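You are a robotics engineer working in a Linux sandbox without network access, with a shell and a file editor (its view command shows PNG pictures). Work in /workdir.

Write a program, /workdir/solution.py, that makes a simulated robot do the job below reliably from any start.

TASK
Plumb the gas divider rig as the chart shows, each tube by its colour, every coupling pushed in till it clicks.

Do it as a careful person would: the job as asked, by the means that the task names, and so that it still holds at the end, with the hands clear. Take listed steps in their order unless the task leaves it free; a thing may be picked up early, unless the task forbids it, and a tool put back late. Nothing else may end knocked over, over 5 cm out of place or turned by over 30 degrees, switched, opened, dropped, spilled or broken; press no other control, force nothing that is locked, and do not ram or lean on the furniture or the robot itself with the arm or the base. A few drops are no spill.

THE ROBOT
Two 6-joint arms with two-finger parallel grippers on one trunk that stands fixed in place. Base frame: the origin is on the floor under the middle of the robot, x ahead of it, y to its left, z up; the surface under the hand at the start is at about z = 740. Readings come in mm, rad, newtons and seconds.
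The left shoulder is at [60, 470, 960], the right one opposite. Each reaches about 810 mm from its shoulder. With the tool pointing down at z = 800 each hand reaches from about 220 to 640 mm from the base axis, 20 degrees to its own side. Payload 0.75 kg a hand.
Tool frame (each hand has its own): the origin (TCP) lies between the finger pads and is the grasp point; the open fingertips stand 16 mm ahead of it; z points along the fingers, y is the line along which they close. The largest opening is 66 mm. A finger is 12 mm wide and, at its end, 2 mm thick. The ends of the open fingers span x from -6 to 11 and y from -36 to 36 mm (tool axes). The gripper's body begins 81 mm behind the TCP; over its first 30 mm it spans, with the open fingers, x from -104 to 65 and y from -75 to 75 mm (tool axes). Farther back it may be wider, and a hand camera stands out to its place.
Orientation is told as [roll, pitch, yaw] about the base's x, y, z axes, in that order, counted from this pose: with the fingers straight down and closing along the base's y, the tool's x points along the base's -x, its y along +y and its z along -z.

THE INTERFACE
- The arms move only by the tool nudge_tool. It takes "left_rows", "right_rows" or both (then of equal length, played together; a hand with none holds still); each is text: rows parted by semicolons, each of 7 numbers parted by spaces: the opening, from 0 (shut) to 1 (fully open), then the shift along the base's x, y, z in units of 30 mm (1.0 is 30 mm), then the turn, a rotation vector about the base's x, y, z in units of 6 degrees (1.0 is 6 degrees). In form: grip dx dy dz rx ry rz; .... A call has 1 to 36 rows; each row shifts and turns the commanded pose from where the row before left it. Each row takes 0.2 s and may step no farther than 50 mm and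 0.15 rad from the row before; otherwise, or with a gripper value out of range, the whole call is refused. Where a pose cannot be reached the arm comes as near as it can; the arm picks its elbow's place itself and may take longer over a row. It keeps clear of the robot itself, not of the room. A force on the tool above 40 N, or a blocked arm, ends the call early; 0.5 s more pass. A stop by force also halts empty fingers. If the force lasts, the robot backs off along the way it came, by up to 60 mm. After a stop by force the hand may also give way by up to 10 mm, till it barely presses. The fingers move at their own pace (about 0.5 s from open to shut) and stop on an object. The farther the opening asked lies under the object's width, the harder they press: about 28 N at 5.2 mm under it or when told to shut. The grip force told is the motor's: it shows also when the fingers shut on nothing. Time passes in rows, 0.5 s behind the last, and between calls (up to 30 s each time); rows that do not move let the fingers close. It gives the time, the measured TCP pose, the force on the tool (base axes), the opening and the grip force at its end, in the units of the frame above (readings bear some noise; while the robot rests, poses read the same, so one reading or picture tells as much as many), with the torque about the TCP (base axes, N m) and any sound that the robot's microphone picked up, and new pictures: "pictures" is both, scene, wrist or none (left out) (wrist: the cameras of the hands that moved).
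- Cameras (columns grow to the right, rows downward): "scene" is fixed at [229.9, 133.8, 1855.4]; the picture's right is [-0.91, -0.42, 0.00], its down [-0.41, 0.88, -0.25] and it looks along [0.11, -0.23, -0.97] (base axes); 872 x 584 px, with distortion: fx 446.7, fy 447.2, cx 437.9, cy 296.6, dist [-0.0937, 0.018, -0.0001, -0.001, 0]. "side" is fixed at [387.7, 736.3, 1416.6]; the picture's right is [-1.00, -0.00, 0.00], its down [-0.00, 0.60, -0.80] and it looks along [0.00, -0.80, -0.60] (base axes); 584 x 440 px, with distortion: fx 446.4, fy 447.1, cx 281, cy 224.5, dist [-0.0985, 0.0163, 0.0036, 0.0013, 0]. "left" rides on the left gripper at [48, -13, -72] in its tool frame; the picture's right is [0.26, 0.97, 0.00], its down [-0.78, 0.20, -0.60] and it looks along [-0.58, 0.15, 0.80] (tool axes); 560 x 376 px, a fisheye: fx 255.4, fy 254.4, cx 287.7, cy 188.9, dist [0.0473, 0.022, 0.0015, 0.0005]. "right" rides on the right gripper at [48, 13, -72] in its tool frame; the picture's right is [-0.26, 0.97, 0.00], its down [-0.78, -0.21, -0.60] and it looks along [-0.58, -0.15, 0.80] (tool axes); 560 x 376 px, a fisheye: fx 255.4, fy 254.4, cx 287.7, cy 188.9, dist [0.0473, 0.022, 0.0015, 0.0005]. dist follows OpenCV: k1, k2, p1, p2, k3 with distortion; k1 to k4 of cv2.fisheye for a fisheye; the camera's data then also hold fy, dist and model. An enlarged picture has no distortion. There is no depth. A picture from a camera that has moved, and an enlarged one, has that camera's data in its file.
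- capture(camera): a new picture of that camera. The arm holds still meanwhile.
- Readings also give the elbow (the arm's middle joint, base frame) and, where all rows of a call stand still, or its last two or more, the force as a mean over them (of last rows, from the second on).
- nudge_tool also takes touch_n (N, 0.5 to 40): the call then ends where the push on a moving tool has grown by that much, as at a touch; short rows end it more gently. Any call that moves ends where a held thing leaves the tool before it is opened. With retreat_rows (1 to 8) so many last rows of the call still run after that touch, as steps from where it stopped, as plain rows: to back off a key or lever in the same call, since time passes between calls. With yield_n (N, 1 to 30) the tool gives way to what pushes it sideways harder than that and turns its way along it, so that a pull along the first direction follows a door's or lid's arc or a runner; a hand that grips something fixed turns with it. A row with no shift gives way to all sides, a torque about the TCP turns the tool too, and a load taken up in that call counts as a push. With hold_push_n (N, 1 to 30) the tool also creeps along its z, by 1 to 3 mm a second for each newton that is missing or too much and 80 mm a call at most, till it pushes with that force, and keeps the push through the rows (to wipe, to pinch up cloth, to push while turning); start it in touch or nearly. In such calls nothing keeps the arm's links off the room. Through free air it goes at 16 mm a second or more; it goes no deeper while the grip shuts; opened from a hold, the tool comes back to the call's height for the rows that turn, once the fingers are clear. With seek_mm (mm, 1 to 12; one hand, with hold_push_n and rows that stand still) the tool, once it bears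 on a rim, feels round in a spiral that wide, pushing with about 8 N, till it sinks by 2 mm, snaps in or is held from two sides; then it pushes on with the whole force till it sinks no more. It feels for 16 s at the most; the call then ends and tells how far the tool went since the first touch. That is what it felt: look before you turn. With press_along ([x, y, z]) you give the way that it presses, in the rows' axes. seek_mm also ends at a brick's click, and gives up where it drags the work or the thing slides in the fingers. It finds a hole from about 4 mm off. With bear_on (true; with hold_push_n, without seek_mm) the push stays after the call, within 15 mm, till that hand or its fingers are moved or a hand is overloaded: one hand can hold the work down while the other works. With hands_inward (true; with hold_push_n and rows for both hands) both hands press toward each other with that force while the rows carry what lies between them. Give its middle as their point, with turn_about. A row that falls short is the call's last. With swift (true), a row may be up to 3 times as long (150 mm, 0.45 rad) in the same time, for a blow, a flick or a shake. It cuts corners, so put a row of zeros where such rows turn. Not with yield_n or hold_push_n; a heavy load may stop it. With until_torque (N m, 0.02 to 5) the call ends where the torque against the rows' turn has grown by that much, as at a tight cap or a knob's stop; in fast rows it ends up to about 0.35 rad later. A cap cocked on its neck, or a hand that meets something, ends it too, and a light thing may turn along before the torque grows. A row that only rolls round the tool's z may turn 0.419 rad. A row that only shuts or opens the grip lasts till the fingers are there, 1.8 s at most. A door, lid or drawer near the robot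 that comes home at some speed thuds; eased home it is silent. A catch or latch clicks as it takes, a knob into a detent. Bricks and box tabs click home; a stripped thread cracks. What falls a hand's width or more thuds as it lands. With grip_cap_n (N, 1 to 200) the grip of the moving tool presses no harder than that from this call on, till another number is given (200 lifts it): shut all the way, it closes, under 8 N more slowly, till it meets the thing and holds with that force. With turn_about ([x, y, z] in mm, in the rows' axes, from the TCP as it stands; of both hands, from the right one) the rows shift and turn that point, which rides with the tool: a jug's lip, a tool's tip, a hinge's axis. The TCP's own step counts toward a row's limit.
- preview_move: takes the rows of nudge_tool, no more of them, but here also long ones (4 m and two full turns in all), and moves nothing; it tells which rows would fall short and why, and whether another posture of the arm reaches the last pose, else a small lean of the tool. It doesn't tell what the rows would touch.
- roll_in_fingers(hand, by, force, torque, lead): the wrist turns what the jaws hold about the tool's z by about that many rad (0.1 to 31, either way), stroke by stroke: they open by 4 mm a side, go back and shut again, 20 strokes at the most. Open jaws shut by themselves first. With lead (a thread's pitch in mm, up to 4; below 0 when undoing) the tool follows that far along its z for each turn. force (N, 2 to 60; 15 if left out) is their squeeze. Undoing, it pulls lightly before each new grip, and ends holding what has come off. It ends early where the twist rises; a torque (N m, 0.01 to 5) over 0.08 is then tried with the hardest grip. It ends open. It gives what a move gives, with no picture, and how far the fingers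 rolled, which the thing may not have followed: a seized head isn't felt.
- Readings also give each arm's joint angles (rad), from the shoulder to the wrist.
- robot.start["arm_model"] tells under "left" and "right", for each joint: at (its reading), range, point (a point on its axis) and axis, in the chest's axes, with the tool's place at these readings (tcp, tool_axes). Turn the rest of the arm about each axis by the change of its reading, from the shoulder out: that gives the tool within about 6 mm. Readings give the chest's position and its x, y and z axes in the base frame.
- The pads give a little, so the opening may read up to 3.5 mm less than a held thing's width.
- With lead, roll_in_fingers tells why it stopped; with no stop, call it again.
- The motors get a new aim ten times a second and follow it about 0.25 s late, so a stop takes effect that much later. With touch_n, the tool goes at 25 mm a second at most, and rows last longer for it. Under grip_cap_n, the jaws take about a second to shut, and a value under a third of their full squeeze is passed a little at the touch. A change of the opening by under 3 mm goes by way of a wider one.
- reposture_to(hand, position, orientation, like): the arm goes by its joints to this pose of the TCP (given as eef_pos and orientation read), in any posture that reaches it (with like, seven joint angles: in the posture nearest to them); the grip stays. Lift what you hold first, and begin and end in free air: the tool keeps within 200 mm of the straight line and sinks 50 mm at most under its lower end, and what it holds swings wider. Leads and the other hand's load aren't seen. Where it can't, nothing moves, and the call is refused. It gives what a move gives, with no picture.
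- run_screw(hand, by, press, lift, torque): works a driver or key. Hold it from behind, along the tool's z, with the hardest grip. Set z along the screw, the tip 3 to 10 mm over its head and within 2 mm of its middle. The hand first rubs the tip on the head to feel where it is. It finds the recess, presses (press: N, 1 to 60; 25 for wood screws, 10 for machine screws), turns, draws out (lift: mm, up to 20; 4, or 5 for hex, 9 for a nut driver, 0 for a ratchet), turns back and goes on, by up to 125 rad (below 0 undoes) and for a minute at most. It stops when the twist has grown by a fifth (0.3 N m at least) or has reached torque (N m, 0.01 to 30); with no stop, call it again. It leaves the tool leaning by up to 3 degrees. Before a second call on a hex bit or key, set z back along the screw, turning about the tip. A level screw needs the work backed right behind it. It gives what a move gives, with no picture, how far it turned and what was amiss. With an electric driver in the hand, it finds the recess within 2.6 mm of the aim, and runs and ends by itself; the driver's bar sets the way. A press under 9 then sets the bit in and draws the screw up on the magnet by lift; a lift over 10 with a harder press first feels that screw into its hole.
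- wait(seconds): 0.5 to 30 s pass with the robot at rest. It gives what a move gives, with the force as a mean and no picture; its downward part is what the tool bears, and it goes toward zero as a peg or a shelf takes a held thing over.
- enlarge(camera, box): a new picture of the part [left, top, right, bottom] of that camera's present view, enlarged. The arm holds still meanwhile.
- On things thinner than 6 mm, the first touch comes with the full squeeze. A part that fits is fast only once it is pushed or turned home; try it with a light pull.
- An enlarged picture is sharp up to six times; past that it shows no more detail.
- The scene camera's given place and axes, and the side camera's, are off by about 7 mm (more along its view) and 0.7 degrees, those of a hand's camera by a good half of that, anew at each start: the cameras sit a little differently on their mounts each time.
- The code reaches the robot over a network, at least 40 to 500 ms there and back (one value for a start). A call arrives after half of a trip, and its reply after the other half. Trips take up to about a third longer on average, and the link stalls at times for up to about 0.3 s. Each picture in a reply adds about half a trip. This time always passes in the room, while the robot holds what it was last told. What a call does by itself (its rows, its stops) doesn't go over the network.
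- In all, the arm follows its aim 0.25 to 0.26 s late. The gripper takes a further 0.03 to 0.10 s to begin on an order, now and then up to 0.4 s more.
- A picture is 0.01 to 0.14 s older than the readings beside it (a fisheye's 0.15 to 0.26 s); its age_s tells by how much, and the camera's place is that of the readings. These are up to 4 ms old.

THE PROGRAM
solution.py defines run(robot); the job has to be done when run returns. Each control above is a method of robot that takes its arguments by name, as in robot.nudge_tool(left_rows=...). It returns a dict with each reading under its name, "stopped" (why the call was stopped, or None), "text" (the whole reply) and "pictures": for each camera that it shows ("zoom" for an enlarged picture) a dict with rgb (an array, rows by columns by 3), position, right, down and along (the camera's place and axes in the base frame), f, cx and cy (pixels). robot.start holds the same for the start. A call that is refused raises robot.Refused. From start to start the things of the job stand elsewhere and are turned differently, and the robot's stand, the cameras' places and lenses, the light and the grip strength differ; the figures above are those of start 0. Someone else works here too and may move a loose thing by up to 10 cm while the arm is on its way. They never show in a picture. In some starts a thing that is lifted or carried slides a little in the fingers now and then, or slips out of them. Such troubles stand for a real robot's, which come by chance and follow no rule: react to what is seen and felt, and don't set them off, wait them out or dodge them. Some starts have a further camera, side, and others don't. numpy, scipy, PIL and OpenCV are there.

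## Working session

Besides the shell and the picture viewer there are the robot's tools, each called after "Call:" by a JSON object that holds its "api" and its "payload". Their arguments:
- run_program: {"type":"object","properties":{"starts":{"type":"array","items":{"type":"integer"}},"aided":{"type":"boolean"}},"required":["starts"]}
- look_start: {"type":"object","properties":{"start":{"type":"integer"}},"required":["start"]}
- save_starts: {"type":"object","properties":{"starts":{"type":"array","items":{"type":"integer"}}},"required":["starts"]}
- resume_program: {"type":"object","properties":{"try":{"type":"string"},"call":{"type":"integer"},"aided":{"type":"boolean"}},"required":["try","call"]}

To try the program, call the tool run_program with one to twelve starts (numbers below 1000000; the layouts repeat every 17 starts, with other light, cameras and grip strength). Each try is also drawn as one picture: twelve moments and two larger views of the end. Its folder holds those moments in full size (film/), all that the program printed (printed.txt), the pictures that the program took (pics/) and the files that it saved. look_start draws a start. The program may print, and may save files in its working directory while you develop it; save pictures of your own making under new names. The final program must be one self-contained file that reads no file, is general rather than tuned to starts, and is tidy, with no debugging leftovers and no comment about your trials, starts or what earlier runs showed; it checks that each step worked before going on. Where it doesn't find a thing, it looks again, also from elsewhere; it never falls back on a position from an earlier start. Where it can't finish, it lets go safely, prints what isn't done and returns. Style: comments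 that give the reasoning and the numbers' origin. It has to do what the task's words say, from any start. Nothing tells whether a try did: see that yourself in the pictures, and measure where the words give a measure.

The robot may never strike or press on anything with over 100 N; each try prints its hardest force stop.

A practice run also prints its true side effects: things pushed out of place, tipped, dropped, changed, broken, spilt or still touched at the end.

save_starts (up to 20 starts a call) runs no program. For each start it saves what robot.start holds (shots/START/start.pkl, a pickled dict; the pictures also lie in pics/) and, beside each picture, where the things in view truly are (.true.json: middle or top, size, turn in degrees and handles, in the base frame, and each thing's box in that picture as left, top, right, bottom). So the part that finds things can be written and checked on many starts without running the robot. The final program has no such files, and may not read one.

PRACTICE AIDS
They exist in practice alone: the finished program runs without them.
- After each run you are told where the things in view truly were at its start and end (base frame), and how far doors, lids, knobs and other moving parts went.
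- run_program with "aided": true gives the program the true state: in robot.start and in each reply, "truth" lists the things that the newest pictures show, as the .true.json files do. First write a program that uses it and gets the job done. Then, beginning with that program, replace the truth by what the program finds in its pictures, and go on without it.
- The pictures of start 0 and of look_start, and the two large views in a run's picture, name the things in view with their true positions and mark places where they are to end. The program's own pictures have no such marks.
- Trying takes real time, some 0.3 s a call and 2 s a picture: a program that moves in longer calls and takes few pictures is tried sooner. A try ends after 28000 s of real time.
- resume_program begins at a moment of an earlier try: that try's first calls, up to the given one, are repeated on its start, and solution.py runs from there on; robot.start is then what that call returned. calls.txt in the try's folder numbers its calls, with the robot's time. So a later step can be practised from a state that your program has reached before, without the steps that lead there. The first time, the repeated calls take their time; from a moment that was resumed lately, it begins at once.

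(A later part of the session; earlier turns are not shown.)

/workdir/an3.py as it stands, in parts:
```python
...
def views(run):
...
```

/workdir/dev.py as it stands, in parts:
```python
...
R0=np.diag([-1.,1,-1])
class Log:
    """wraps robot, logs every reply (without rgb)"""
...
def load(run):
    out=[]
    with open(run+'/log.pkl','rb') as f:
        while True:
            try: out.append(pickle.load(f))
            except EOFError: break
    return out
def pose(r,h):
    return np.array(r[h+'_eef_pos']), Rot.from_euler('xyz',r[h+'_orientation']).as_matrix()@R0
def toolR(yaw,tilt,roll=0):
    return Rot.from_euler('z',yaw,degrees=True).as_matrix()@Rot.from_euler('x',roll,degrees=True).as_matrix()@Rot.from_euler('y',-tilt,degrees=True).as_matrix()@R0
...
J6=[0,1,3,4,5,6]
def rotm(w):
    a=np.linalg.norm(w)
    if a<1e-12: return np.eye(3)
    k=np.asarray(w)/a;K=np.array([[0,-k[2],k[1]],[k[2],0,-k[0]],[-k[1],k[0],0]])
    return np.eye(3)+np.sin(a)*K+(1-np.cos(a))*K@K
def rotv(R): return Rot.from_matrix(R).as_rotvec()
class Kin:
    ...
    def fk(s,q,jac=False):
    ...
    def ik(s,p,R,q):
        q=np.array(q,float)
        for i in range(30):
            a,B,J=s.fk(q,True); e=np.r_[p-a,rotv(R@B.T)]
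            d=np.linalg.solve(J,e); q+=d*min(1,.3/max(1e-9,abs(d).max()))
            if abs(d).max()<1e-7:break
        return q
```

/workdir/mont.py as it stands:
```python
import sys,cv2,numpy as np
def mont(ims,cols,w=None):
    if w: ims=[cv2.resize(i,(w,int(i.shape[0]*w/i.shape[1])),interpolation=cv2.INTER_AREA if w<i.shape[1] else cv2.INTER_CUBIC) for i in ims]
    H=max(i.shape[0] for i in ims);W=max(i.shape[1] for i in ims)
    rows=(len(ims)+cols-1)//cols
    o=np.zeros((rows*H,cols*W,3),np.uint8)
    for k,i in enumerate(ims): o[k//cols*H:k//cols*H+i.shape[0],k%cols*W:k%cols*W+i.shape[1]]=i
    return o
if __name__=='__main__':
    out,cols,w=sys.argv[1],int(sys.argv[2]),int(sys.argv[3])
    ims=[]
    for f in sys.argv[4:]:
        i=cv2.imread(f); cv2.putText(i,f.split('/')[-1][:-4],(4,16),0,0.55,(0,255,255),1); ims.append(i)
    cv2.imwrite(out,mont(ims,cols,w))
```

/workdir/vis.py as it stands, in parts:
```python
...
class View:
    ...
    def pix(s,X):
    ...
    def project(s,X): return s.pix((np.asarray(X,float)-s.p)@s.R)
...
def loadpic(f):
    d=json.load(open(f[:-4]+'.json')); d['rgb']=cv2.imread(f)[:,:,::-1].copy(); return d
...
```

```bash
cd /workdir; cat > an1.py <<'E'
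from dev import *
import sys
from scipy.optimize import least_squares
np.set_printoptions(suppress=True,linewidth=200,precision=1)
lg=load(sys.argv[1]);h=sys.argv[2];st=lg[0][3];K=Kin(st,h);p,R=pose(st,h);ql=K.at;D=[]
print(st[h+'_orientation'],st[h+'_eef_pos'])
R=R0.copy();pl,Rl=p,R
for n,name,kw,r in lg[1:]:
    if name=='nudge_tool' and h+'_rows' in kw:
        if r['stopped']:break
        for row in kw[h+'_rows'].split(';'):
            v=np.array(row.split(),float)
            if abs(v[1:]).max()>0: pl,Rl=p,R
            p=p+v[1:4]*30;R=rotm(np.radians(v[4:]*6))@R
        q=np.array(r[h+'_joint angles'])[J6]; mp,mR=pose(r,h)
        qm=K.ik(mp,mR,q); dq=K.ik(p,R,q)-K.ik(pl,Rl,q)
        el=np.array(r[h+'_elbow']);sh=K.pt[1];wr=mp-200*mR[:,2];u=(wr-sh)[:2];u/=np.linalg.norm(u)
        D.append((n,p,R,qm,dq,(el-sh)[:2]@u/300,(wr-el)[:2]@u/300,(mp-wr)[:2]@u/300))
def res(x,show=False):
    o=[]
    for n,p,R,qm,dq,a,b,c in D:
        e=(K.ik(p+x[:3],R,qm)-qm)*1000; f=e-x[3:9]*np.tanh(dq/.004); f[1]-=x[9]*a+x[10]*b+x[11]*c;f[2]-=x[12]*b+x[13]*c
        if show:print(n,(dq*1000).round(),e,f)
        o.append(f)
    return np.ravel(o)
s=least_squares(res,np.zeros(14),loss='soft_l1',f_scale=2);print(s.x);res(s.x,len(sys.argv)>3);print(np.median(abs(s.fun.reshape(-1,6)),0))
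E
python3 an1.py runs/005_start9 left 1;python3 an1.py runs/005_start9 right;python3 an1.py runs/005_start15 left;python3 an1.py runs/005_start15 right
```

```text
[0.011, 0.009, 0.0] [348.8, 63.8, 1033.9]
[ -1.9   3.5   8.9   3.5  16.8   4.7   2.    5.9   3.7 -15.7 -10.1   4.2   0.8 -19. ]
1 [-115.  -41.   59.   15.  -42. -120.] [ -1.8 -24.5   4.3 -10.9   0.7   2.1] [  1.7   0.3   0.8 -12.9   6.6   5.8]
5 [  63.  100.  -20. -385.  -35.  353.] [  7.5   5.7  -7.  -24.8   4.3  30.1] [  3.9  -1.    3.8 -22.8  10.2  26.4]
6 [-45.   0.   0.  81.  18. -13.] [-11.2 -27.4   8.5   3.9  -6.4  -9.9] [ -7.6 -18.5   9.8   1.9 -12.3  -6.2]
7 [  32.  213. -410.  -46.  215. -105.] [  0.5 -24.8  30.   -1.   -9.9  11.4] [ -3.1 -15.9  31.2   1.  -15.9  15.1]
8 [ -24.  -22.   60.   36. -115.  -75.] [ -6.1 -56.    8.5   0.8  -2.8  -3.6] [ -2.5 -16.4   4.8  -1.2   3.1   0.1]
9 [-46. -55. 105. -36. -49. -25.] [ -0.1 -32.5  -6.4   5.7  13.  -10.1] [ 3.4 -1.5 -9.2  7.7 19.  -6.4]
10 [-64. -10.  38. -24. -50.  74.] [ -5.6 -22.9   5.  -12.2  -4.6  13.4] [ -2.1   4.7   3.6 -10.2   1.3   9.7]
11 [  31.   77. -152.   40.   61. -119.] [  4.4  10.7 -32.7   3.1  22.4  -5.3] [  0.8  14.5 -25.3   1.1  16.4  -1.6]
12 [-73. -40.  12.  44.  18. -32.] [-13.  -29.7  -4.6   4.9   6.6 -13.5] [-9.4  1.5 -6.3  2.9  0.7 -9.8]
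13 [  31.  153. -265.  -15.  112.  -25.] [ -0.2  -6.1 -13.9  -0.4  10.7  -7.3] [-3.7  1.  -7.   1.6  4.8 -3.6]
14 [ -75.  -40.   66.   62.  -14. -179.] [ -2.1 -28.9   1.2 -18.2  -3.8  11.5] [  1.4   0.8  -1.2 -20.2   2.1  15.2]
15 [ 37.  22. -41. -60.  59. 169.] [  1.9  -1.5 -10.5   6.6   9.6  -1.2] [-1.7 -4.7 -1.7  8.6  3.7 -4.9]
16 [  46.   98. -135.   36.   77.  -15.] [ -0.9  -2.7 -15.3   7.9   9.3  -3.8] [ -4.4   1.7 -11.    5.9   3.4  -0.1]
17 [-122.  -48.   32.   85.    3. -168.] [ -6.2 -18.7  -5.    5.    5.   -1.1] [-2.6  9.  -8.7  3.   1.1  2.6]
18 [ 59.  32. -70.  25.  48.   8.] [ -0.7   4.  -10.2   4.2   5.3   5.1] [-4.3  0.7 -5.5  2.2 -0.7  1.5]
19 [  47.  115. -145.  -67.   71.   80.] [  0.4  -3.1 -10.9   2.5   6.2   3. ] [-3.2  0.9 -6.5  4.5  0.3 -0.7]
20 [ -40.  -52.   21.   74.   27. -195.] [ -5.4 -38.4   6.1  -2.1   6.2  -0.8] [-1.9 -6.4  2.4 -4.1  0.2  2.9]
21 [ -4.  55. -96.  29.  76.  87.] [-5.3 -7.4 -1.7  6.9  8.   2.4] [-2.6 -2.8  0.4  4.9  2.1 -1.3]
22 [ -25.  -11.   54.   58.  -88. -156.] [ -3.  -45.6  11.2  -6.5  -1.2   4.5] [  0.5 -11.    7.7  -8.5   4.8   8.2]
23 [  -6.   38.   -9. -155.   17.  141.] [-7.3  3.   0.9 -7.8  7.9  5. ] [-4.   4.1  8.6 -5.8  1.9  1.3]
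24 [  35.   45. -101.   64.   63.  -45.] [ 4.3 -4.8 -4.4 -3.4  7.2  5.9] [ 0.7  0.1  1.1 -5.5  1.3  9.6]
25 [ -74.  -61.   51.   27.   -2. -142.] [ -0.2 -36.7  11.6 -11.5  -4.5  12.6] [  3.4  -6.9   8.6 -13.5  -1.4  16.3]
26 [ 12.  33. -36. -55.  21. 157.] [ 1.8 -7.6  1.1 -7.5  7.   8.6] [-1.7 -9.6  8.8 -5.5  1.1  4.9]
27 [ -11.  152. -232.   67.  165.  -10.] [-17.   32.9   0.   35.7  31.9 -59.2] [-13.5  42.5   1.5  33.7  26.  -55.5]
29 [  -6. -122.  185.  -48. -118.   15.] [-18.2  24.3 -69.4  45.   65.3 -50.7] [-15.   58.  -74.4  47.   71.3 -54.4]
32 [-87. -87.  21.   9.  38. -93.] [  4.6  40.6 -22.2   8.2  36.1  -7.4] [  8.1  64.3 -24.8   6.3  30.2  -3.7]
[3.1 4.7 6.8 5.7 3.3 5.4]
[-0.007, 0.009, 0.001] [341.7, -241.5, 1098.9]
[ -1.8  -1.6   2.8   2.8  15.1   8.1   1.9   5.5   2.1 -15.2  -9.3 -17.8  -1.2 -14.5]
[2.3 5.  4.3 2.8 2.6 3.5]
[0.013, 0.009, 0.0] [339.1, 103.5, 1033.7]
[ -0.8   0.9   6.1   2.7  18.5  10.4   2.4   1.5   2.3 -24.6   0.4 -23.6  -6.6   5.7]
[3.5 4.  5.9 2.7 4.2 3.6]
[-0.007, 0.009, 0.002] [359.0, -214.3, 1035.5]
[  0.9  -1.    5.9   0.3  17.4   6.3   0.9   5.4   0.9 -22.6  -0.3  -1.8 -16.7  -9.2]
[2.1 4.2 5.  2.8 3.6 3.5]
```

```bash
cd /workdir; cat >> dev.py <<'E'
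BAND=np.array([3,15,8,2,5,2])*1e-3
class Arm2:
    def __init__(s,robot,h,off,start=None):
        s.r=robot;s.h=h;s.K=Kin(start or robot.start,h);s.off=np.radians(off);s.g=1.;s.slack=np.zeros(6);s.read(robot.start)
    def read(s,r):
        s.last=r;s.rp,s.rR=pose(r,s.h);s.q=s.K.ik(s.rp,s.rR,np.array(r[s.h+'_joint angles'])[J6]);s.p,s.R=s.K.fk(s.q+s.off)
    def row(s,d,w): return ' '.join('%.5f'%x for x in [s.g,*(np.array(d)/30),*(np.degrees(w)/6)])
    def raw(s,rows,**kw):
        r=s.r.nudge_tool(**{s.h+'_rows':';'.join(rows)},**kw);s.read(r)
        extra=[k+': '+str(v) for k,v in r.items() if not k.startswith(('left','right','chest')) and k not in('stopped','text','time','pictures','truth')]
        print(s.r.n,s.h,'at',s.p.round(1),'F',r[s.h+'_ft_force'],'op',r[s.h+'_opening'],r[s.h+'_grasp_force'],r['stopped'],'t',r['time'],extra,flush=True)
        return r
    def go(s,p,R,g=None,still=1,step=30,n=1,tol=.5,**kw):
        if g is not None:s.g=g
        for i in range(n):
            qt=s.K.ik(np.array(p,float),R,s.q+s.off)-s.off;dq=qt-s.q
            want=np.where(abs(dq)>6e-4,BAND*np.sign(dq),s.slack);dc=dq+.8*(want-s.slack)
            a,B=s.K.fk(s.q+dc);d=a-s.rp;w=rotv(B@s.rR.T)
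            m=int(max(1,np.ceil(np.linalg.norm(d)/step),np.ceil(np.linalg.norm(w)/.12)));q0=s.q
            r=s.raw([s.row(d/m,w/m)]*m+[s.row(d*0,w*0)]*still,**kw)
            mv=s.q-q0;s.slack=np.where(abs(mv)>3e-3,BAND*np.sign(mv),np.clip(s.slack+dc-mv,-BAND,BAND))
            print('     err',(s.p-p).round(1),np.degrees(rotv(s.R@R.T)).round(1))
            if np.linalg.norm(s.p-p)<tol or r['stopped']:break
        return r
def zoomat(robot,P,cam,X,w):
    d=np.array(X)-P['position'];u=P['cx']+P['f']*(d@P['right'])/(d@P['along']);v=P['cy']+P['f']*(d@P['down'])/(d@P['along']);w=P['f']*w/(d@P['along'])
    return robot.enlarge(camera=cam,box=[int(u-w),int(v-w),int(u+w),int(v+w)])
E
cat > solution.py <<'E'
import sys; sys.path.insert(0,'/workdir')
from dev import *
def run(robot):
    sys.stdout=open('dbg.txt','w')
    robot=Log(robot);P=robot.start['pictures']
    a=Arm2(robot,'left',[1.3,-.3,.5,-1.6,-1.3,2.])
    c=np.array([440,129,747.]);yaw=-5;R=toolR(yaw,30);ax=np.array([np.cos(np.radians(yaw)),np.sin(np.radians(yaw)),0])
    G=np.array([3,0,11.]);t=c-ax*7-R@G
    a.go(t+[-20,0,80],R,still=2,pictures='wrist')
    robot.enlarge(camera='left',box=[170,70,410,270])
    a.go(t+[0,0,25],R,g=.5,still=2,n=3)
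    robot.enlarge(camera='left',box=[210,60,380,230])
    a.go(t+[0,0,5],R,n=4);a.go(t,R,n=3)
    robot.enlarge(camera='left',box=[210,60,380,230])
    a.g=0;a.raw([a.row([0,0,0],np.zeros(3))])
    robot.enlarge(camera='left',box=[210,60,380,230])
    a.go(t+[-10,0,40],R)
    port=np.array([511.7,257.5,779.3]);R=toolR(0,30)
    for s in(40,20,10,4):
        a.go(port-[31+s,0,0]-R@G,R,n=4)
        r=robot.enlarge(camera='left',box=[225,70,355,200]);print([x for x in r['truth'] if x['name']=='yellow coupling'])
    zoomat(robot,P['side'],'side',port-[30,0,0],60)
    robot.capture(camera='scene')
    for i in range(10):
        r=a.raw([a.row([3,0,0],np.zeros(3))]+[a.row([0,0,0],np.zeros(3))]*2)
        if i%3==1:r=robot.enlarge(camera='left',box=[225,70,355,200]);print([x for x in r['truth'] if x['name']=='yellow coupling'])
    zoomat(robot,P['side'],'side',port-[30,0,0],60)
    sys.stdout.flush()
E
```

```text
(no output)
```

Call:
{"api": "run_program", "payload": {"starts": [15], "aided": true}}

```text
start 15: the program ran to its end; ended at 48 s after 53 calls; force stops 0; side effects: yellow tube a is still touched; picture: runs/007_start15/film.png
truly, at the start (base frame, mm): yellow tube middle [287.0, 104.0, 744.0]; yellow coupling middle [440.0, 129.0, 747.0], turned -95.0 degrees; yellow coupling middle [398.0, 56.0, 747.0], turned -91.0 degrees; red tube middle [286.0, 307.0, 743.0]; red coupling middle [414.0, 363.0, 747.0], turned -83.0 degrees; red coupling middle [424.0, 283.0, 747.0], turned -83.0 degrees; blue tube middle [267.0, -10.0, 744.0]; blue coupling middle [406.0, -16.0, 747.0], turned -110.0 degrees; blue coupling middle [380.0, -93.0, 747.0], turned -111.0 degrees; green tube middle [333.0, -329.0, 743.0]; green coupling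 middle [466.0, -372.0, 747.0], turned -125.0 degrees; green coupling middle [420.0, -438.0, 747.0], turned -124.0 degrees; purple tube middle [334.0, -273.0, 745.0]; purple coupling middle [460.0, -215.0, 747.0], turned -81.0 degrees; purple coupling middle [474.0, -291.0, 747.0], turned -87.0 degrees; tubing chart middle [733.0, -129.0, 931.0], turned -85.0 degrees
truly, at the end (base frame, mm): yellow tube middle [335.0, 159.0, 753.0]; yellow coupling middle [503.0, 258.0, 781.0], turned -90.0 degrees; yellow coupling middle [415.0, 51.0, 747.0], turned -96.0 degrees; red tube middle [286.0, 307.0, 743.0]; red coupling middle [414.0, 363.0, 747.0], turned -83.0 degrees; red coupling middle [424.0, 283.0, 747.0], turned -83.0 degrees; blue tube middle [279.0, 12.0, 744.0]; blue coupling middle [406.0, -16.0, 747.0], turned -110.0 degrees; blue coupling middle [380.0, -93.0, 747.0], turned -114.0 degrees; green tube middle [333.0, -329.0, 743.0]; green coupling middle [466.0, -372.0, 747.0], turned -125.0 degrees; green coupling middle [420.0, -438.0, 747.0], turned -124.0 degrees; purple tube middle [334.0, -273.0, 745.0]; purple coupling middle [460.0, -215.0, 747.0], turned -81.0 degrees; purple coupling middle [474.0, -291.0, 747.0], turned -87.0 degrees; tubing chart middle [733.0, -129.0, 931.0], turned -85.0 degrees
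```

```bash
cd /workdir; d=$(ls -d runs/*|tail -1); cut -c1-250 $d/dbg.txt; python3 mont.py v/a.png 5 380 $(ls $d/pics/*.png | grep -v 000_)
```

```text
1 left at [405.5 134.9 837.5] F [1.8, -2.3, 5.2] op 65.9 0.2 None t 2.6 []
     err [-4.6  5.  -0.5] [-0.   0.3 -0.4]
3 left at [432.3 129.3 783.9] F [-8.0, 7.9, 5.7] op 33.1 0.1 None t 4.3 []
     err [ 2.2 -0.6  0.8] [-0.  -0.  -0.1]
4 left at [430.9 127.8 784.1] F [6.3, -6.0, -2.7] op 33.1 0.0 None t 5.5 []
     err [ 0.8 -2.1  1. ] [-0.3 -0.2  0. ]
5 left at [429.6 129.3 782.5] F [7.5, -9.9, -4.6] op 33.1 0.0 None t 6.8 []
     err [-0.6 -0.6 -0.5] [ 0.   0.  -0.1]
7 left at [431.3 128.9 766.2] F [-0.1, -0.6, 6.1] op 33.1 0.1 None t 8.0 []
     err [ 1.2 -1.   3.2] [-0.4 -0.8 -0. ]
8 left at [427.1 132.3 760.2] F [-10.0, 11.7, 4.6] op 33.1 0.0 None t 9.0 []
     err [-3.   2.4 -2.8] [0.7 0.8 0.2]
9 left at [430.2 129.  761.6] F [-0.6, -1.4, -4.4] op 33.1 0.1 None t 10.0 []
     err [ 0.1 -0.8 -1.4] [-0.3 -0.1 -0.1]
10 left at [430.4 131.6 761.6] F [-0.7, 1.1, -6.8] op 33.1 0.1 None t 11.1 []
     err [ 0.3  1.8 -1.4] [0.5 0.  0.1]
11 left at [431.  128.3 762.2] F [-4.2, 4.4, 5.3] op 33.1 0.1 None t 12.1 []
     err [ 0.8 -1.5  4.2] [-0.4 -0.1 -0.4]
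12 left at [431.2 129.2 760.6] F [-1.6, 2.4, 4.5] op 33.1 0.1 None t 13.1 []
     err [ 1.1 -0.7  2.5] [-0.4 -0.4  0.4]
13 left at [430.7 129.5 759.4] F [-6.2, 8.4, 6.5] op 33.1 0.2 None t 14.1 []
     err [ 0.6 -0.4  1.4] [-0.  -0.2 -0. ]
15 left at [430.3 128.6 759.2] F [-1.9, -0.1, 6.8] op 13.0 23.9 None t 15.3 []
17 left at [418.5 133.6 789.7] F [10.5, -10.8, -8.9] op 13.0 23.6 None t 16.8 []
     err [-1.6  3.8 -8.3] [1.1 0.7 0.4]
18 left at [436.6 255.1 793.8] F [9.9, -9.1, -7.5] op 13.0 24.5 None t 18.6 []
     err [-1.2 -2.4  3.5] [-0.4  0.2 -0.6]
19 left at [439.5 257.3 794.9] F [-5.5, 2.9, 4.4] op 13.0 23.6 None t 19.6 []
     err [ 1.7 -0.2  4.6] [-0.4 -0.7  0.3]
20 left at [438.6 258.1 791.3] F [-1.9, 1.0, 5.6] op 13.0 24.0 None t 20.6 []
     err [0.8 0.6 1. ] [-0.  -0.4  0.2]
21 left at [436.3 257.2 789.7] F [-5.7, 4.5, 5.6] op 13.0 24.5 None t 21.7 []
     err [-1.5 -0.3 -0.6] [-0.1  0.5 -0.2]
[{'name': 'yellow coupling', 'centre': [445.0, 258.0, 778.0], 'size': [14.0, 14.0, 48.0], 'yaw': -90.0, 'tilt': 89, 'foot_top_z': [771.0, 785.0]}, {'name': 'yellow coupling', 'centre': [407.0, 54.0, 747.0], 'size': [14.0, 14.0, 48.0], 'yaw': -92.0, '
23 left at [455.5 259.4 787.6] F [-11.5, 6.6, 3.8] op 13.0 24.1 None t 22.9 []
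     err [-2.2  1.9 -2.7] [ 0.3  0.4 -0.2]
24 left at [459.7 257.  790.7] F [-4.6, 5.2, -4.8] op 13.0 24.0 None t 23.9 []
     err [ 1.9 -0.5  0.3] [-0.3  0.1  0.6]
25 left at [458.1 256.4 790.3] F [9.8, -7.2, -7.3] op 13.0 24.2 None t 24.9 []
     err [ 0.3 -1.1 -0. ] [ 0.1 -0.1 -0.3]
26 left at [457.6 258.9 789.2] F [9.6, -6.5, -6.9] op 13.0 24.0 None t 26.0 []
     err [-0.2  1.4 -1.1] [0.1 0.1 0.2]
[{'name': 'yellow coupling', 'centre': [467.0, 261.0, 778.0], 'size': [14.0, 14.0, 48.0], 'yaw': -90.0, 'tilt': 90, 'foot_top_z': [771.0, 785.0]}, {'name': 'yellow coupling', 'centre': [410.0, 53.0, 747.0], 'size': [14.0, 14.0, 48.0], 'yaw': -93.0, '
28 left at [468.5 257.9 792. ] F [-12.4, 6.6, 3.3] op 13.0 23.7 None t 27.2 []
     err [0.7 0.4 1.7] [ 0.1 -0.3 -0.3]
29 left at [468.1 257.8 791.3] F [-5.6, 5.3, 4.2] op 13.0 23.7 None t 28.2 []
     err [0.3 0.3 1. ] [-0.2 -0.2  0.4]
30 left at [467.1 257.  790.8] F [-7.4, 6.5, 4.8] op 13.0 24.5 None t 29.3 []
     err [-0.7 -0.5  0.4] [ 0.   0.1 -0. ]
31 left at [468.3 256.2 791.6] F [-2.9, 0.8, 5.1] op 13.0 24.1 None t 30.3 []
     err [ 0.5 -1.3  1.3] [ 0.1 -0.3 -0.5]
[{'name': 'yellow coupling', 'centre': [477.0, 258.0, 780.0], 'size': [14.0, 14.0, 48.0], 'yaw': -91.0, 'tilt': 90, 'foot_top_z': [773.0, 787.0]}, {'name': 'yellow coupling', 'centre': [411.0, 53.0, 747.0], 'size': [14.0, 14.0, 48.0], 'yaw': -94.0, '
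33 left at [471.6 257.6 788.5] F [-11.8, 7.4, 3.7] op 13.0 24.0 None t 31.5 []
     err [-2.2  0.1 -1.8] [ 0.2  0.5 -0. ]
34 left at [474.7 257.7 789.9] F [-4.1, 1.5, -2.3] op 13.0 23.8 None t 32.5 []
     err [ 0.9  0.2 -0.4] [-0.1 -0.2  0.1]
35 left at [474.3 257.5 790. ] F [-3.3, 4.3, -5.4] op 13.0 24.0 None t 33.5 []
     err [ 0.5 -0.  -0.3] [-0.1  0.1  0.2]
36 left at [472.3 258.1 788.6] F [12.5, -6.9, -7.5] op 13.0 23.6 None t 34.6 []
     err [-1.5  0.6 -1.7] [-0.   0.3  0.1]
[{'name': 'yellow coupling', 'centre': [481.0, 260.0, 777.0], 'size': [14.0, 14.0, 48.0], 'yaw': -90.0, 'tilt': 90, 'foot_top_z': [770.0, 784.0]}, {'name': 'yellow coupling', 'centre': [412.0, 52.0, 747.0], 'size': [14.0, 14.0, 48.0], 'yaw': -94.0, '
40 left at [471.6 257.5 788.6] F [-4.8, 2.7, -4.5] op 13.0 24.2 None t 36.4 []
41 left at [474.1 257.2 790.4] F [-6.3, 2.2, -2.5] op 13.0 24.3 None t 37.6 []
[{'name': 'yellow coupling', 'centre': [483.0, 259.0, 779.0], 'size': [14.0, 14.0, 48.0], 'yaw': -90.0, 'tilt': 90, 'foot_top_z': [772.0, 786.0]}, {'name': 'yellow coupling', 'centre': [412.0, 52.0, 747.0], 'size': [14.0, 14.0, 48.0], 'yaw': -94.0, '
43 left at [477.8 256.5 792.9] F [-7.3, 4.9, -1.8] op 13.0 23.7 None t 39.0 []
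44 left at [480.3 255.8 794.7] F [-11.6, 7.8, -0.5] op 13.0 24.0 None t 40.2 []
45 left at [480.6 255.6 794.7] F [-21.2, 8.7, 3.3] op 13.0 24.4 None t 41.5 []
[{'name': 'yellow coupling', 'centre': [490.0, 257.0, 783.0], 'size': [14.0, 14.0, 48.0], 'yaw': -90.0, 'tilt': 90, 'foot_top_z': [776.0, 790.0]}, {'name': 'yellow coupling', 'centre': [412.0, 52.0, 747.0], 'size': [14.0, 14.0, 48.0], 'yaw': -94.0, '
47 left at [481.9 255.3 793.2] F [-21.2, 9.6, 2.4] op 13.0 24.0 None t 42.9 []
48 left at [486.7 255.9 792.9] F [-17.1, 8.1, 0.0] op 13.0 24.0 None t 44.3 []
49 left at [489.1 255.7 792.5] F [-22.1, 9.7, 4.9] op 13.0 24.0 None t 45.5 []
[{'name': 'yellow coupling', 'centre': [498.0, 258.0, 781.0], 'size': [14.0, 14.0, 48.0], 'yaw': -90.0, 'tilt': 88, 'foot_top_z': [773.0, 788.0]}, {'name': 'yellow coupling', 'centre': [414.0, 51.0, 747.0], 'size': [14.0, 14.0, 48.0], 'yaw': -95.0, '
51 left at [491.  255.6 792.2] F [-23.2, 10.4, 5.0] op 13.0 24.4 None t 46.9 []
52 left at [493.8 255.5 792.1] F [-24.3, 11.0, 3.6] op 13.0 23.8 None t 48.1 ['heard: snap']
```

View /workdir/v/a.png

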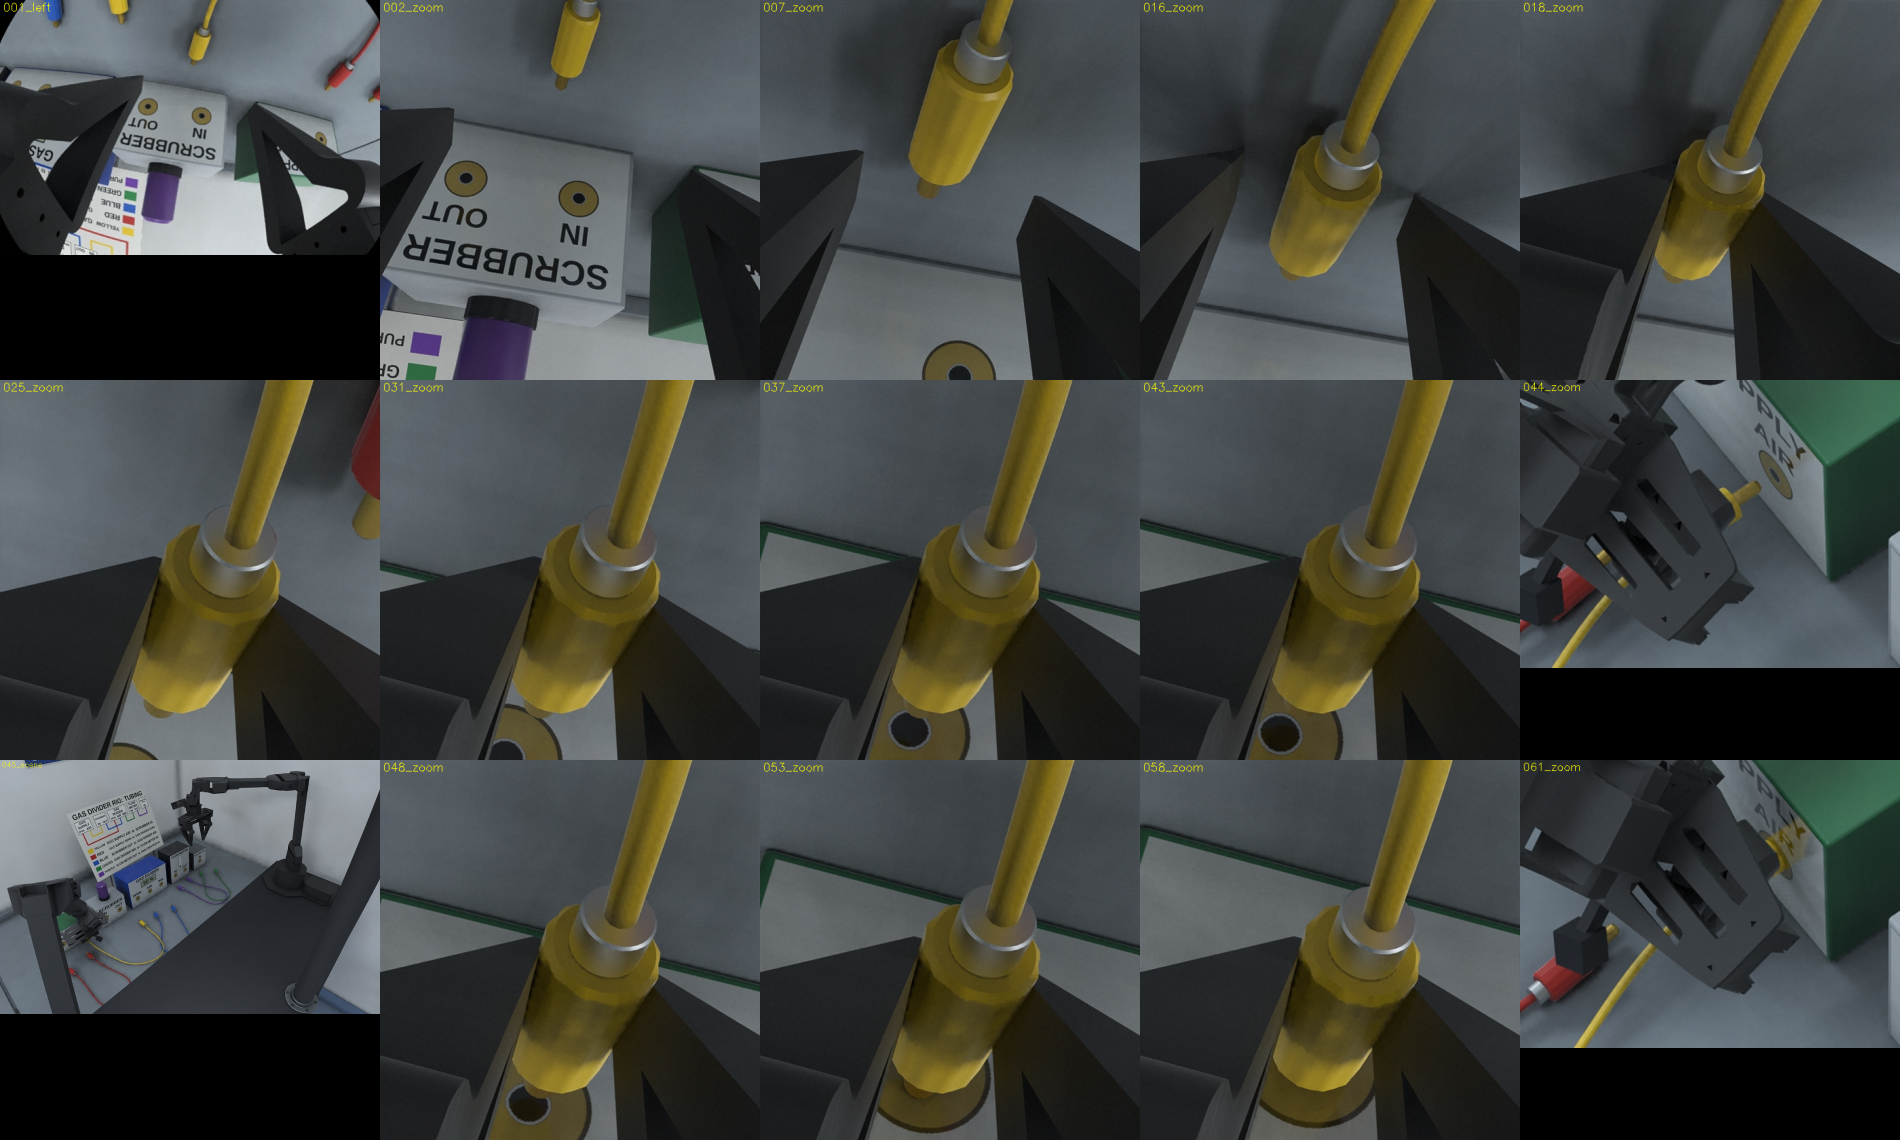

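```bash
cd /workdir; cat > an4.py <<'E'
from vis import *
from scipy.optimize import least_squares
from scipy.ndimage import map_coordinates
np.set_printoptions(suppress=True,linewidth=200,precision=2)
V=[]
for s in range(20):
    st=pickle.load(open(f'shots/{s}/start.pkl','rb'))
    for h in('left','right'):
        v=View(st['pictures'][h]);p,R=pose(st,h);v.m=R.T@(v.p-p);v.M=R.T@v.R;v.h=h
        v.g=cv2.GaussianBlur(v.rgb.astype(np.float32).mean(2),(0,0),.7);V.append(v)
        if s<3:print(h,v.m,v.f,v.c,v.k, Rot.from_matrix(v.M).as_rotvec()*1000)
# geometry: front tip x, front edge x at z=-15, rear tip x, tip thickness, rear outer edge (x,dy) at z=-5
g0=np.array([-1.5,-11,8,1.5,13,9])
def segs(g):
    S=[]
    for s in(1,-1):
        S+=[([g[0],s*33,16],[g[1],s*33,-15],s,12),([g[2],s*33,16],[g[0],s*33,16],s,5),([g[4],s*(33+g[5]),-5],[g[2],s*(33+g[3]),16],s,10)]
    X=[];D=[];Sg=[]
    for a,b,s,n in S:
        t=np.linspace(.15,.85,n)[:,None];X+=list(a+t*(np.array(b)-a));D+=[np.array(b)-a]*n;Sg+=[s]*n
    return np.array(X),np.array(D),np.array(Sg)
def proj(v,X,m): return v.pix((X-v.m-m[:3])@(v.M@rotm(m[3:]/57.3)))
def match(v,g,m,rng):
    X,D,S=segs(g);u=proj(v,X,m);t=proj(v,X+D*.01,m)-u;t/=np.linalg.norm(t,axis=1)[:,None];n=np.c_[-t[:,1],t[:,0]]*S[:,None]
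    o=np.arange(-rng,rng+.01,.1);P=u[:,None]+o[None,:,None]*n[:,None]
    f=lambda P:map_coordinates(v.g,[P[...,1],P[...,0]],order=3,mode='nearest')
    ins=f(P-n[:,None]*2.5);d=(f(P+n[:,None]*.7)-f(P-n[:,None]*.7))/np.maximum(ins,np.percentile(v.g,25)*1.3)**2
    k=d.argmax(1);return P[np.arange(len(k)),k],n
g=g0.copy();M=np.zeros((40,6));sig=np.array([3,3,3,.3,.3,.3])
for rng in(25,15,8,4,2):
    O=[match(v,g,m,rng) for v,m in zip(V,M)]
    def one(m,v,o,X): return np.r_[((proj(v,X,m)-o[0])*o[1]).sum(1)/(rng/8),m/sig]
    if rng>10:
        M=np.array([least_squares(one,m,args=(v,o,segs(g)[0]),loss='cauchy').x for v,m,o in zip(V,M,O)]);continue
    def res(x):
        X=segs(x[:6])[0];return np.concatenate([one(m,v,o,X) for v,m,o in zip(V,x[6:].reshape(-1,6),O)])
    s=least_squares(res,np.r_[g,M.ravel()],loss='soft_l1',max_nfev=8);g=s.x[:6];M=s.x[6:].reshape(-1,6);print(rng,g,np.median(abs(s.fun))*rng/8)
print(M[::2].mean(0),M[1::2].mean(0),M.std(0));print(M[[30,31,18,19]]);print(np.median(abs(s.fun.reshape(40,-1)),1)/4)
E
time python3 an4.py
cat > an5.py <<'E'
from an3 import *
# rectify the panel plane and others from calibrated hand pictures of start 15
lg,vs=views('runs/005_start15');st=lg[0][3];K={h:Kin(st,h) for h in('left','right')}
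A={'left':np.array([1.3,-.3,.5,-1.6,-1.3,2,-2,.7,-.3,.1,0,-.1]),'right':np.array([-.4,-.2,.6,1.3,-.7,.4,-4.8,-.5,1.4,.2,.1,.4])}
Y,Z=np.meshgrid(331.2-np.arange(-60,820,.5),np.arange(910,735,-.5));ims=[];tops=[]
Y2,X2=np.meshgrid(331.2-np.arange(-60,820,.5),np.arange(140,-5,-.5))
for n,c,kw,r,f in vs:
    if c not in K:continue
    v=View(loadpic(f));tp,tR=pose(r,c);q=K[c].ik(tp,tR,np.array(r[c+'_joint angles'])[J6]);p,R=K[c].fk(q+np.radians(A[c][:6]))
    v.p=p+R@(tR.T@(v.p-tp)+A[c][6:9]);v.R=R@tR.T@v.R@rotm(np.radians(A[c][9:]))
    for L,x in((ims,512.3),(tops,512.3+35)):
        uv=v.project(np.stack([Y*0+x,Y,Z],-1)).astype(np.float32);im=cv2.remap(v.rgb,uv[...,0],uv[...,1],1).astype(float)
        fm=cv2.dilate(cv2.morphologyEx((View(st['pictures'][c]|{'rgb':cv2.imread(f'runs/005_start15/pics/000_{c}.png')}).rgb.max(2)<62).astype(np.uint8),cv2.MORPH_OPEN,np.ones((5,5))),np.ones((9,9)))
        im[cv2.remap(fm,uv[...,0],uv[...,1],0,borderValue=1)>0]=np.nan;im[abs(Y-v.p[1])>200]=np.nan;L.append(im)
o=[]
for L in(ims,tops):
    im=np.nan_to_num(np.nanmedian(L,0)).astype(np.uint8)[:,:,::-1].copy()
    for s in range(-50,820,10):cv2.line(im,((s+60)*2,340-(8 if s%50 else 20)),((s+60)*2,350),(0,255,255));(s%50==0) and cv2.putText(im,str(s),((s+60)*2,318),0,.4,(0,255,255))
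    for z in range(0,171,10):
        for x in(0,500,1000,1400):cv2.line(im,(x,340-z*2),(x+(8 if z%50 else 20),340-z*2),(0,255,255))
    o.append(im)
cv2.imwrite('v/a.png',np.vstack(o))
E
python3 an5.py 2>/dev/null
```

```text
left [ 48.56 -13.07 -72.89] [255.4 254.4] [287.7 188.9] [0.05 0.02 0.   0.  ] [-544.27 -418.46 1265.76]
right [ 47.8   12.34 -72.34] [255.4 254.4] [287.7 188.9] [0.05 0.02 0.   0.  ] [-448.83 -582.86 1760.05]
left [ 48.65 -12.69 -72.55] [255.4 254.4] [287.7 188.9] [0.05 0.02 0.   0.  ] [-543.38 -418.53 1265.27]
right [ 48.39  13.19 -72.25] [255.4 254.4] [287.7 188.9] [0.05 0.02 0.   0.  ] [-447.54 -581.44 1760.23]
left [ 48.21 -12.87 -72.8 ] [255.4 254.4] [287.7 188.9] [0.05 0.02 0.   0.  ] [-545.96 -417.66 1264.44]
right [ 48.7   13.75 -72.09] [255.4 254.4] [287.7 188.9] [0.05 0.02 0.   0.  ] [-450.13 -582.89 1758.6 ]
8 [-0.87 -5.74 10.59 -4.73 15.43  2.5 ] 0.17078076801104203
4 [-1.02 -6.4  10.26 -4.4  15.39  3.16] 0.20787885051412125
2 [-1.51 -6.66  8.9  -0.46 14.21  6.34] 0.13476526786383888
[ 0.25  2.61 -0.65  0.26 -1.46 -0.58] [-0.26 -2.98 -1.66  0.14  1.37  0.56] [3.45 3.37 4.64 0.47 1.55 0.62]
[[-2.55  3.41 -1.58  0.34 -2.06 -0.67]
 [-4.71 -4.7   1.72  0.43  2.38  0.66]
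 [ 0.88  2.62  0.81  0.29 -1.52 -0.26]
 [-2.44 -3.53 11.45 -0.16  2.15  0.96]]
[0.15 0.13 0.1  0.16 0.22 0.14 0.15 0.11 0.15 0.17 0.12 0.15 0.12 0.13 0.14 0.1  0.1  0.1  0.14 0.17 0.11 0.1  0.1  0.17 0.11 0.14 0.14 0.14 0.14 0.11 0.13 0.14 0.16 0.1  0.13 0.16 0.11 0.33 0.11
 0.13]
real	0m19.903s
user	0m23.128s
sys	0m0.253s
bash:  1471 Killed                     python3 an5.py 2> /dev/null
```

View /workdir/v/a.png

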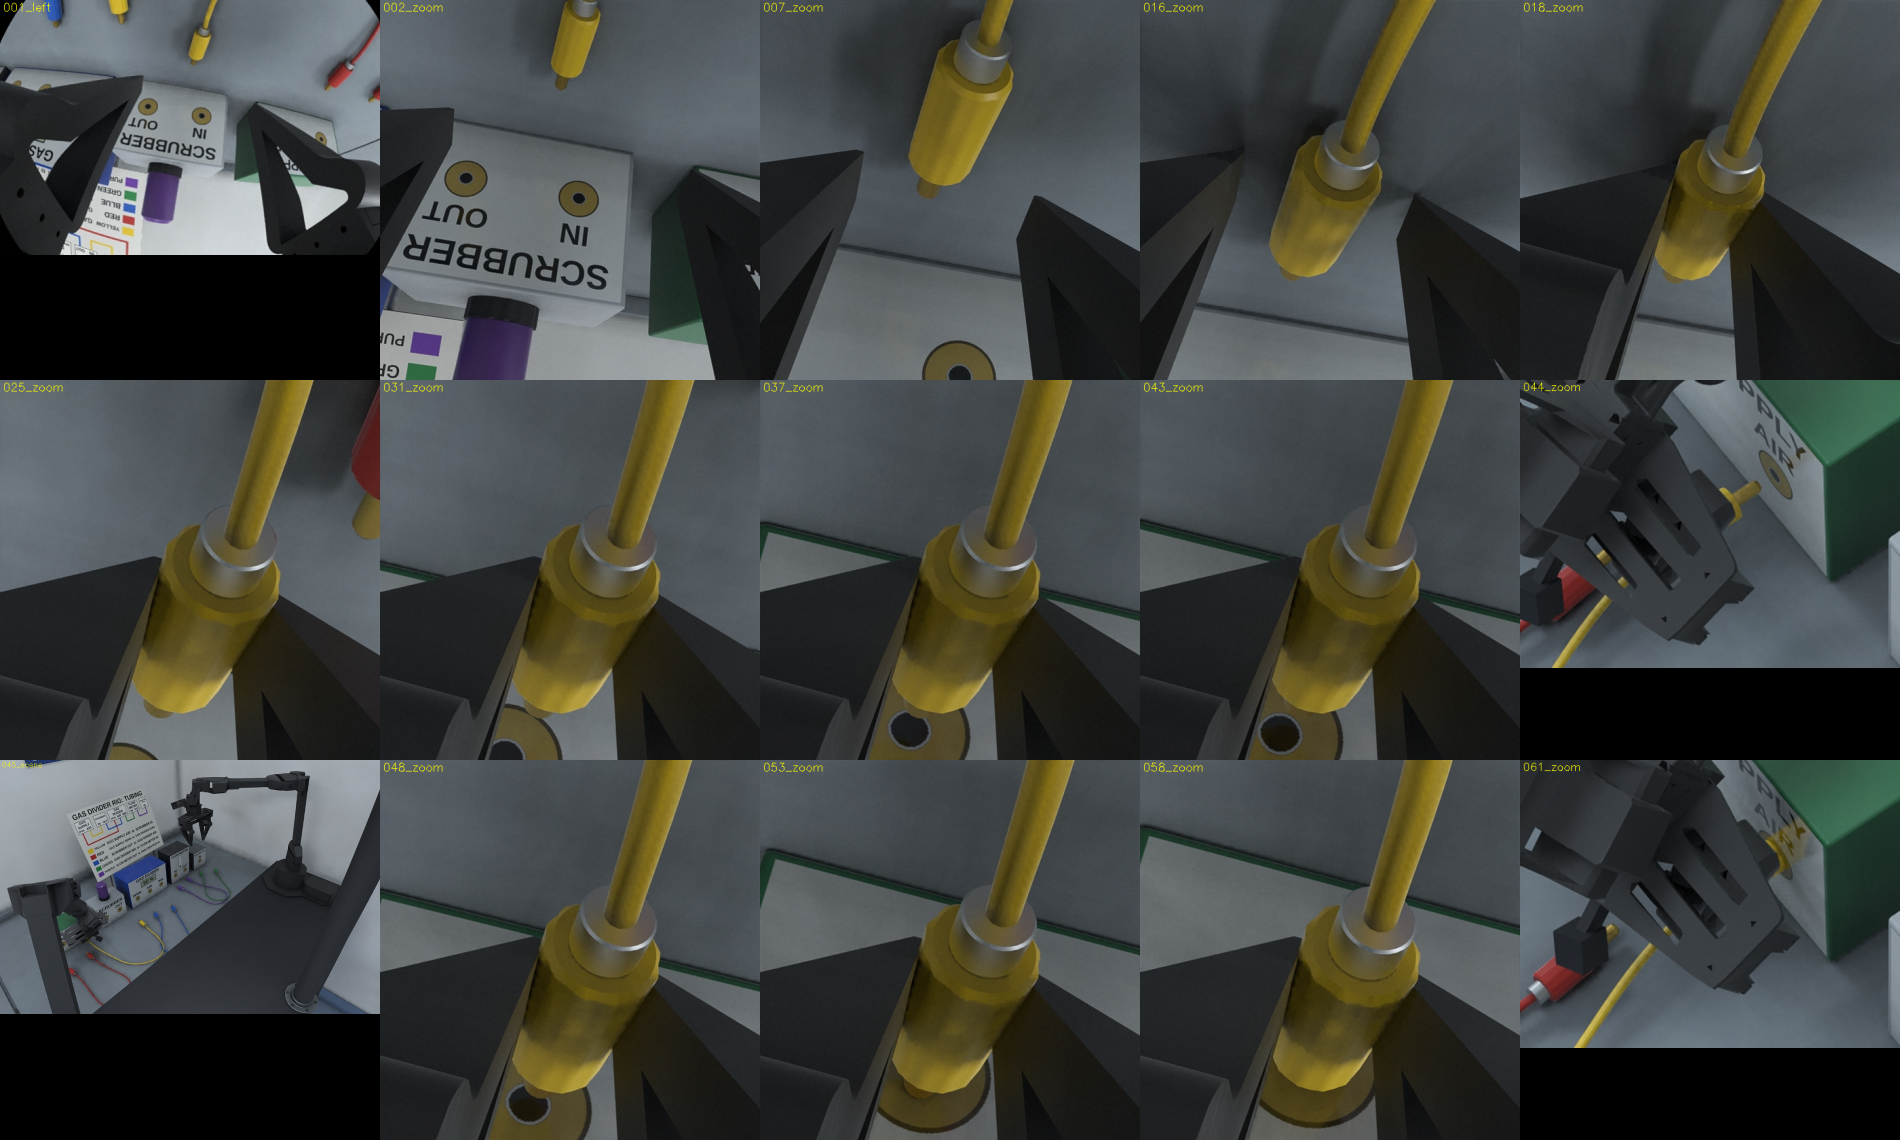

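```bash
cd /workdir; python3 - <<'E'
import re
s=open('an4.py').read()
s=s.replace("g0=np.array([-1.5,-11,8,1.5,13,9])","g0=np.array([-1.5,-9,8.5,1.5,14,9,1.])").replace("[g[1],s*33,-15]","[g[1],s*(33+g[6]),-15]").replace("x[:6]","x[:7]").replace("x[6:]","x[7:]").replace("(25,15,8,4,2)","(30,25,15,11,6,4,2,2)").replace("if s<3:","if 0:")
s=s.replace("/np.maximum(ins,np.percentile(v.g,25)*1.3)**2","/(np.maximum(ins,np.percentile(v.g,25)*1.3)**2 if rng>3 else 1)")
open('an4.py','w').write(s)
s=open('an5.py').read()
s=s.replace(".astype(float)",".astype(np.float16)").replace("np.nan_to_num(np.nanmedian(L,0))","np.nan_to_num(np.vstack([np.nanmedian(np.array([l[i:i+25] for l in L],np.float32),0) for i in range(0,350,25)]))")
s=s.replace("    v.p=p+R","    if n<12:print(c,(tR.T@(v.p-tp)).round(2))\n    v.p=p+R")
open('an5.py','w').write(s)
E
python3 an4.py; python3 an5.py 2>/dev/null
```

```text
6 [ -1.21 -11.71   8.54   2.5   12.88  11.56   2.72] 0.09052033542894107
4 [ -1.24 -12.03   8.45   2.69  12.81  11.39   2.91] 0.08728949029798477
2 [ -1.24 -11.96   8.46   2.61  12.89  11.1    2.88] 0.08449295548679142
2 [ -1.25 -11.96   8.45   2.65  12.89  11.11   2.88] 0.09220190537221491
[ 0.22 -0.39 -0.07 -0.03  0.01 -0.02] [-0.59 -0.24 -1.45  0.06  0.01  0.17] [3.46 2.36 4.78 0.23 0.18 0.37]
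[[-3.   -0.5  -0.97  0.06 -0.08 -0.04]
 [-5.15 -0.93  2.17  0.15  0.39  0.11]
 [ 0.8   0.03  1.18  0.16 -0.23  0.28]
 [-3.26 -0.24 11.96  0.04  0.18  0.34]]
[0.09 0.08 0.09 0.09 0.1  0.09 0.09 0.05 0.09 0.1  0.09 0.1  0.09 0.07 0.09 0.1  0.09 0.1  0.09 0.09 0.1  0.08 0.09 0.08 0.09 0.09 0.09 0.1  0.08 0.08 0.08 0.09 0.1  0.09 0.1  0.1  0.1  0.31 0.09
 0.09]
right [ 48.8  13.  -72.6]
left [ 48.5 -12.6 -72.6]
left [ 48.3 -12.8 -73. ]
left [ 48.2 -12.6 -72.5]
left [ 48.4 -12.8 -72.8]
left [ 48.3 -13.1 -73. ]
left [ 48.1 -13.1 -72.3]
left [ 48.1 -12.8 -72.9]
left [ 48.1 -12.9 -72.5]
```

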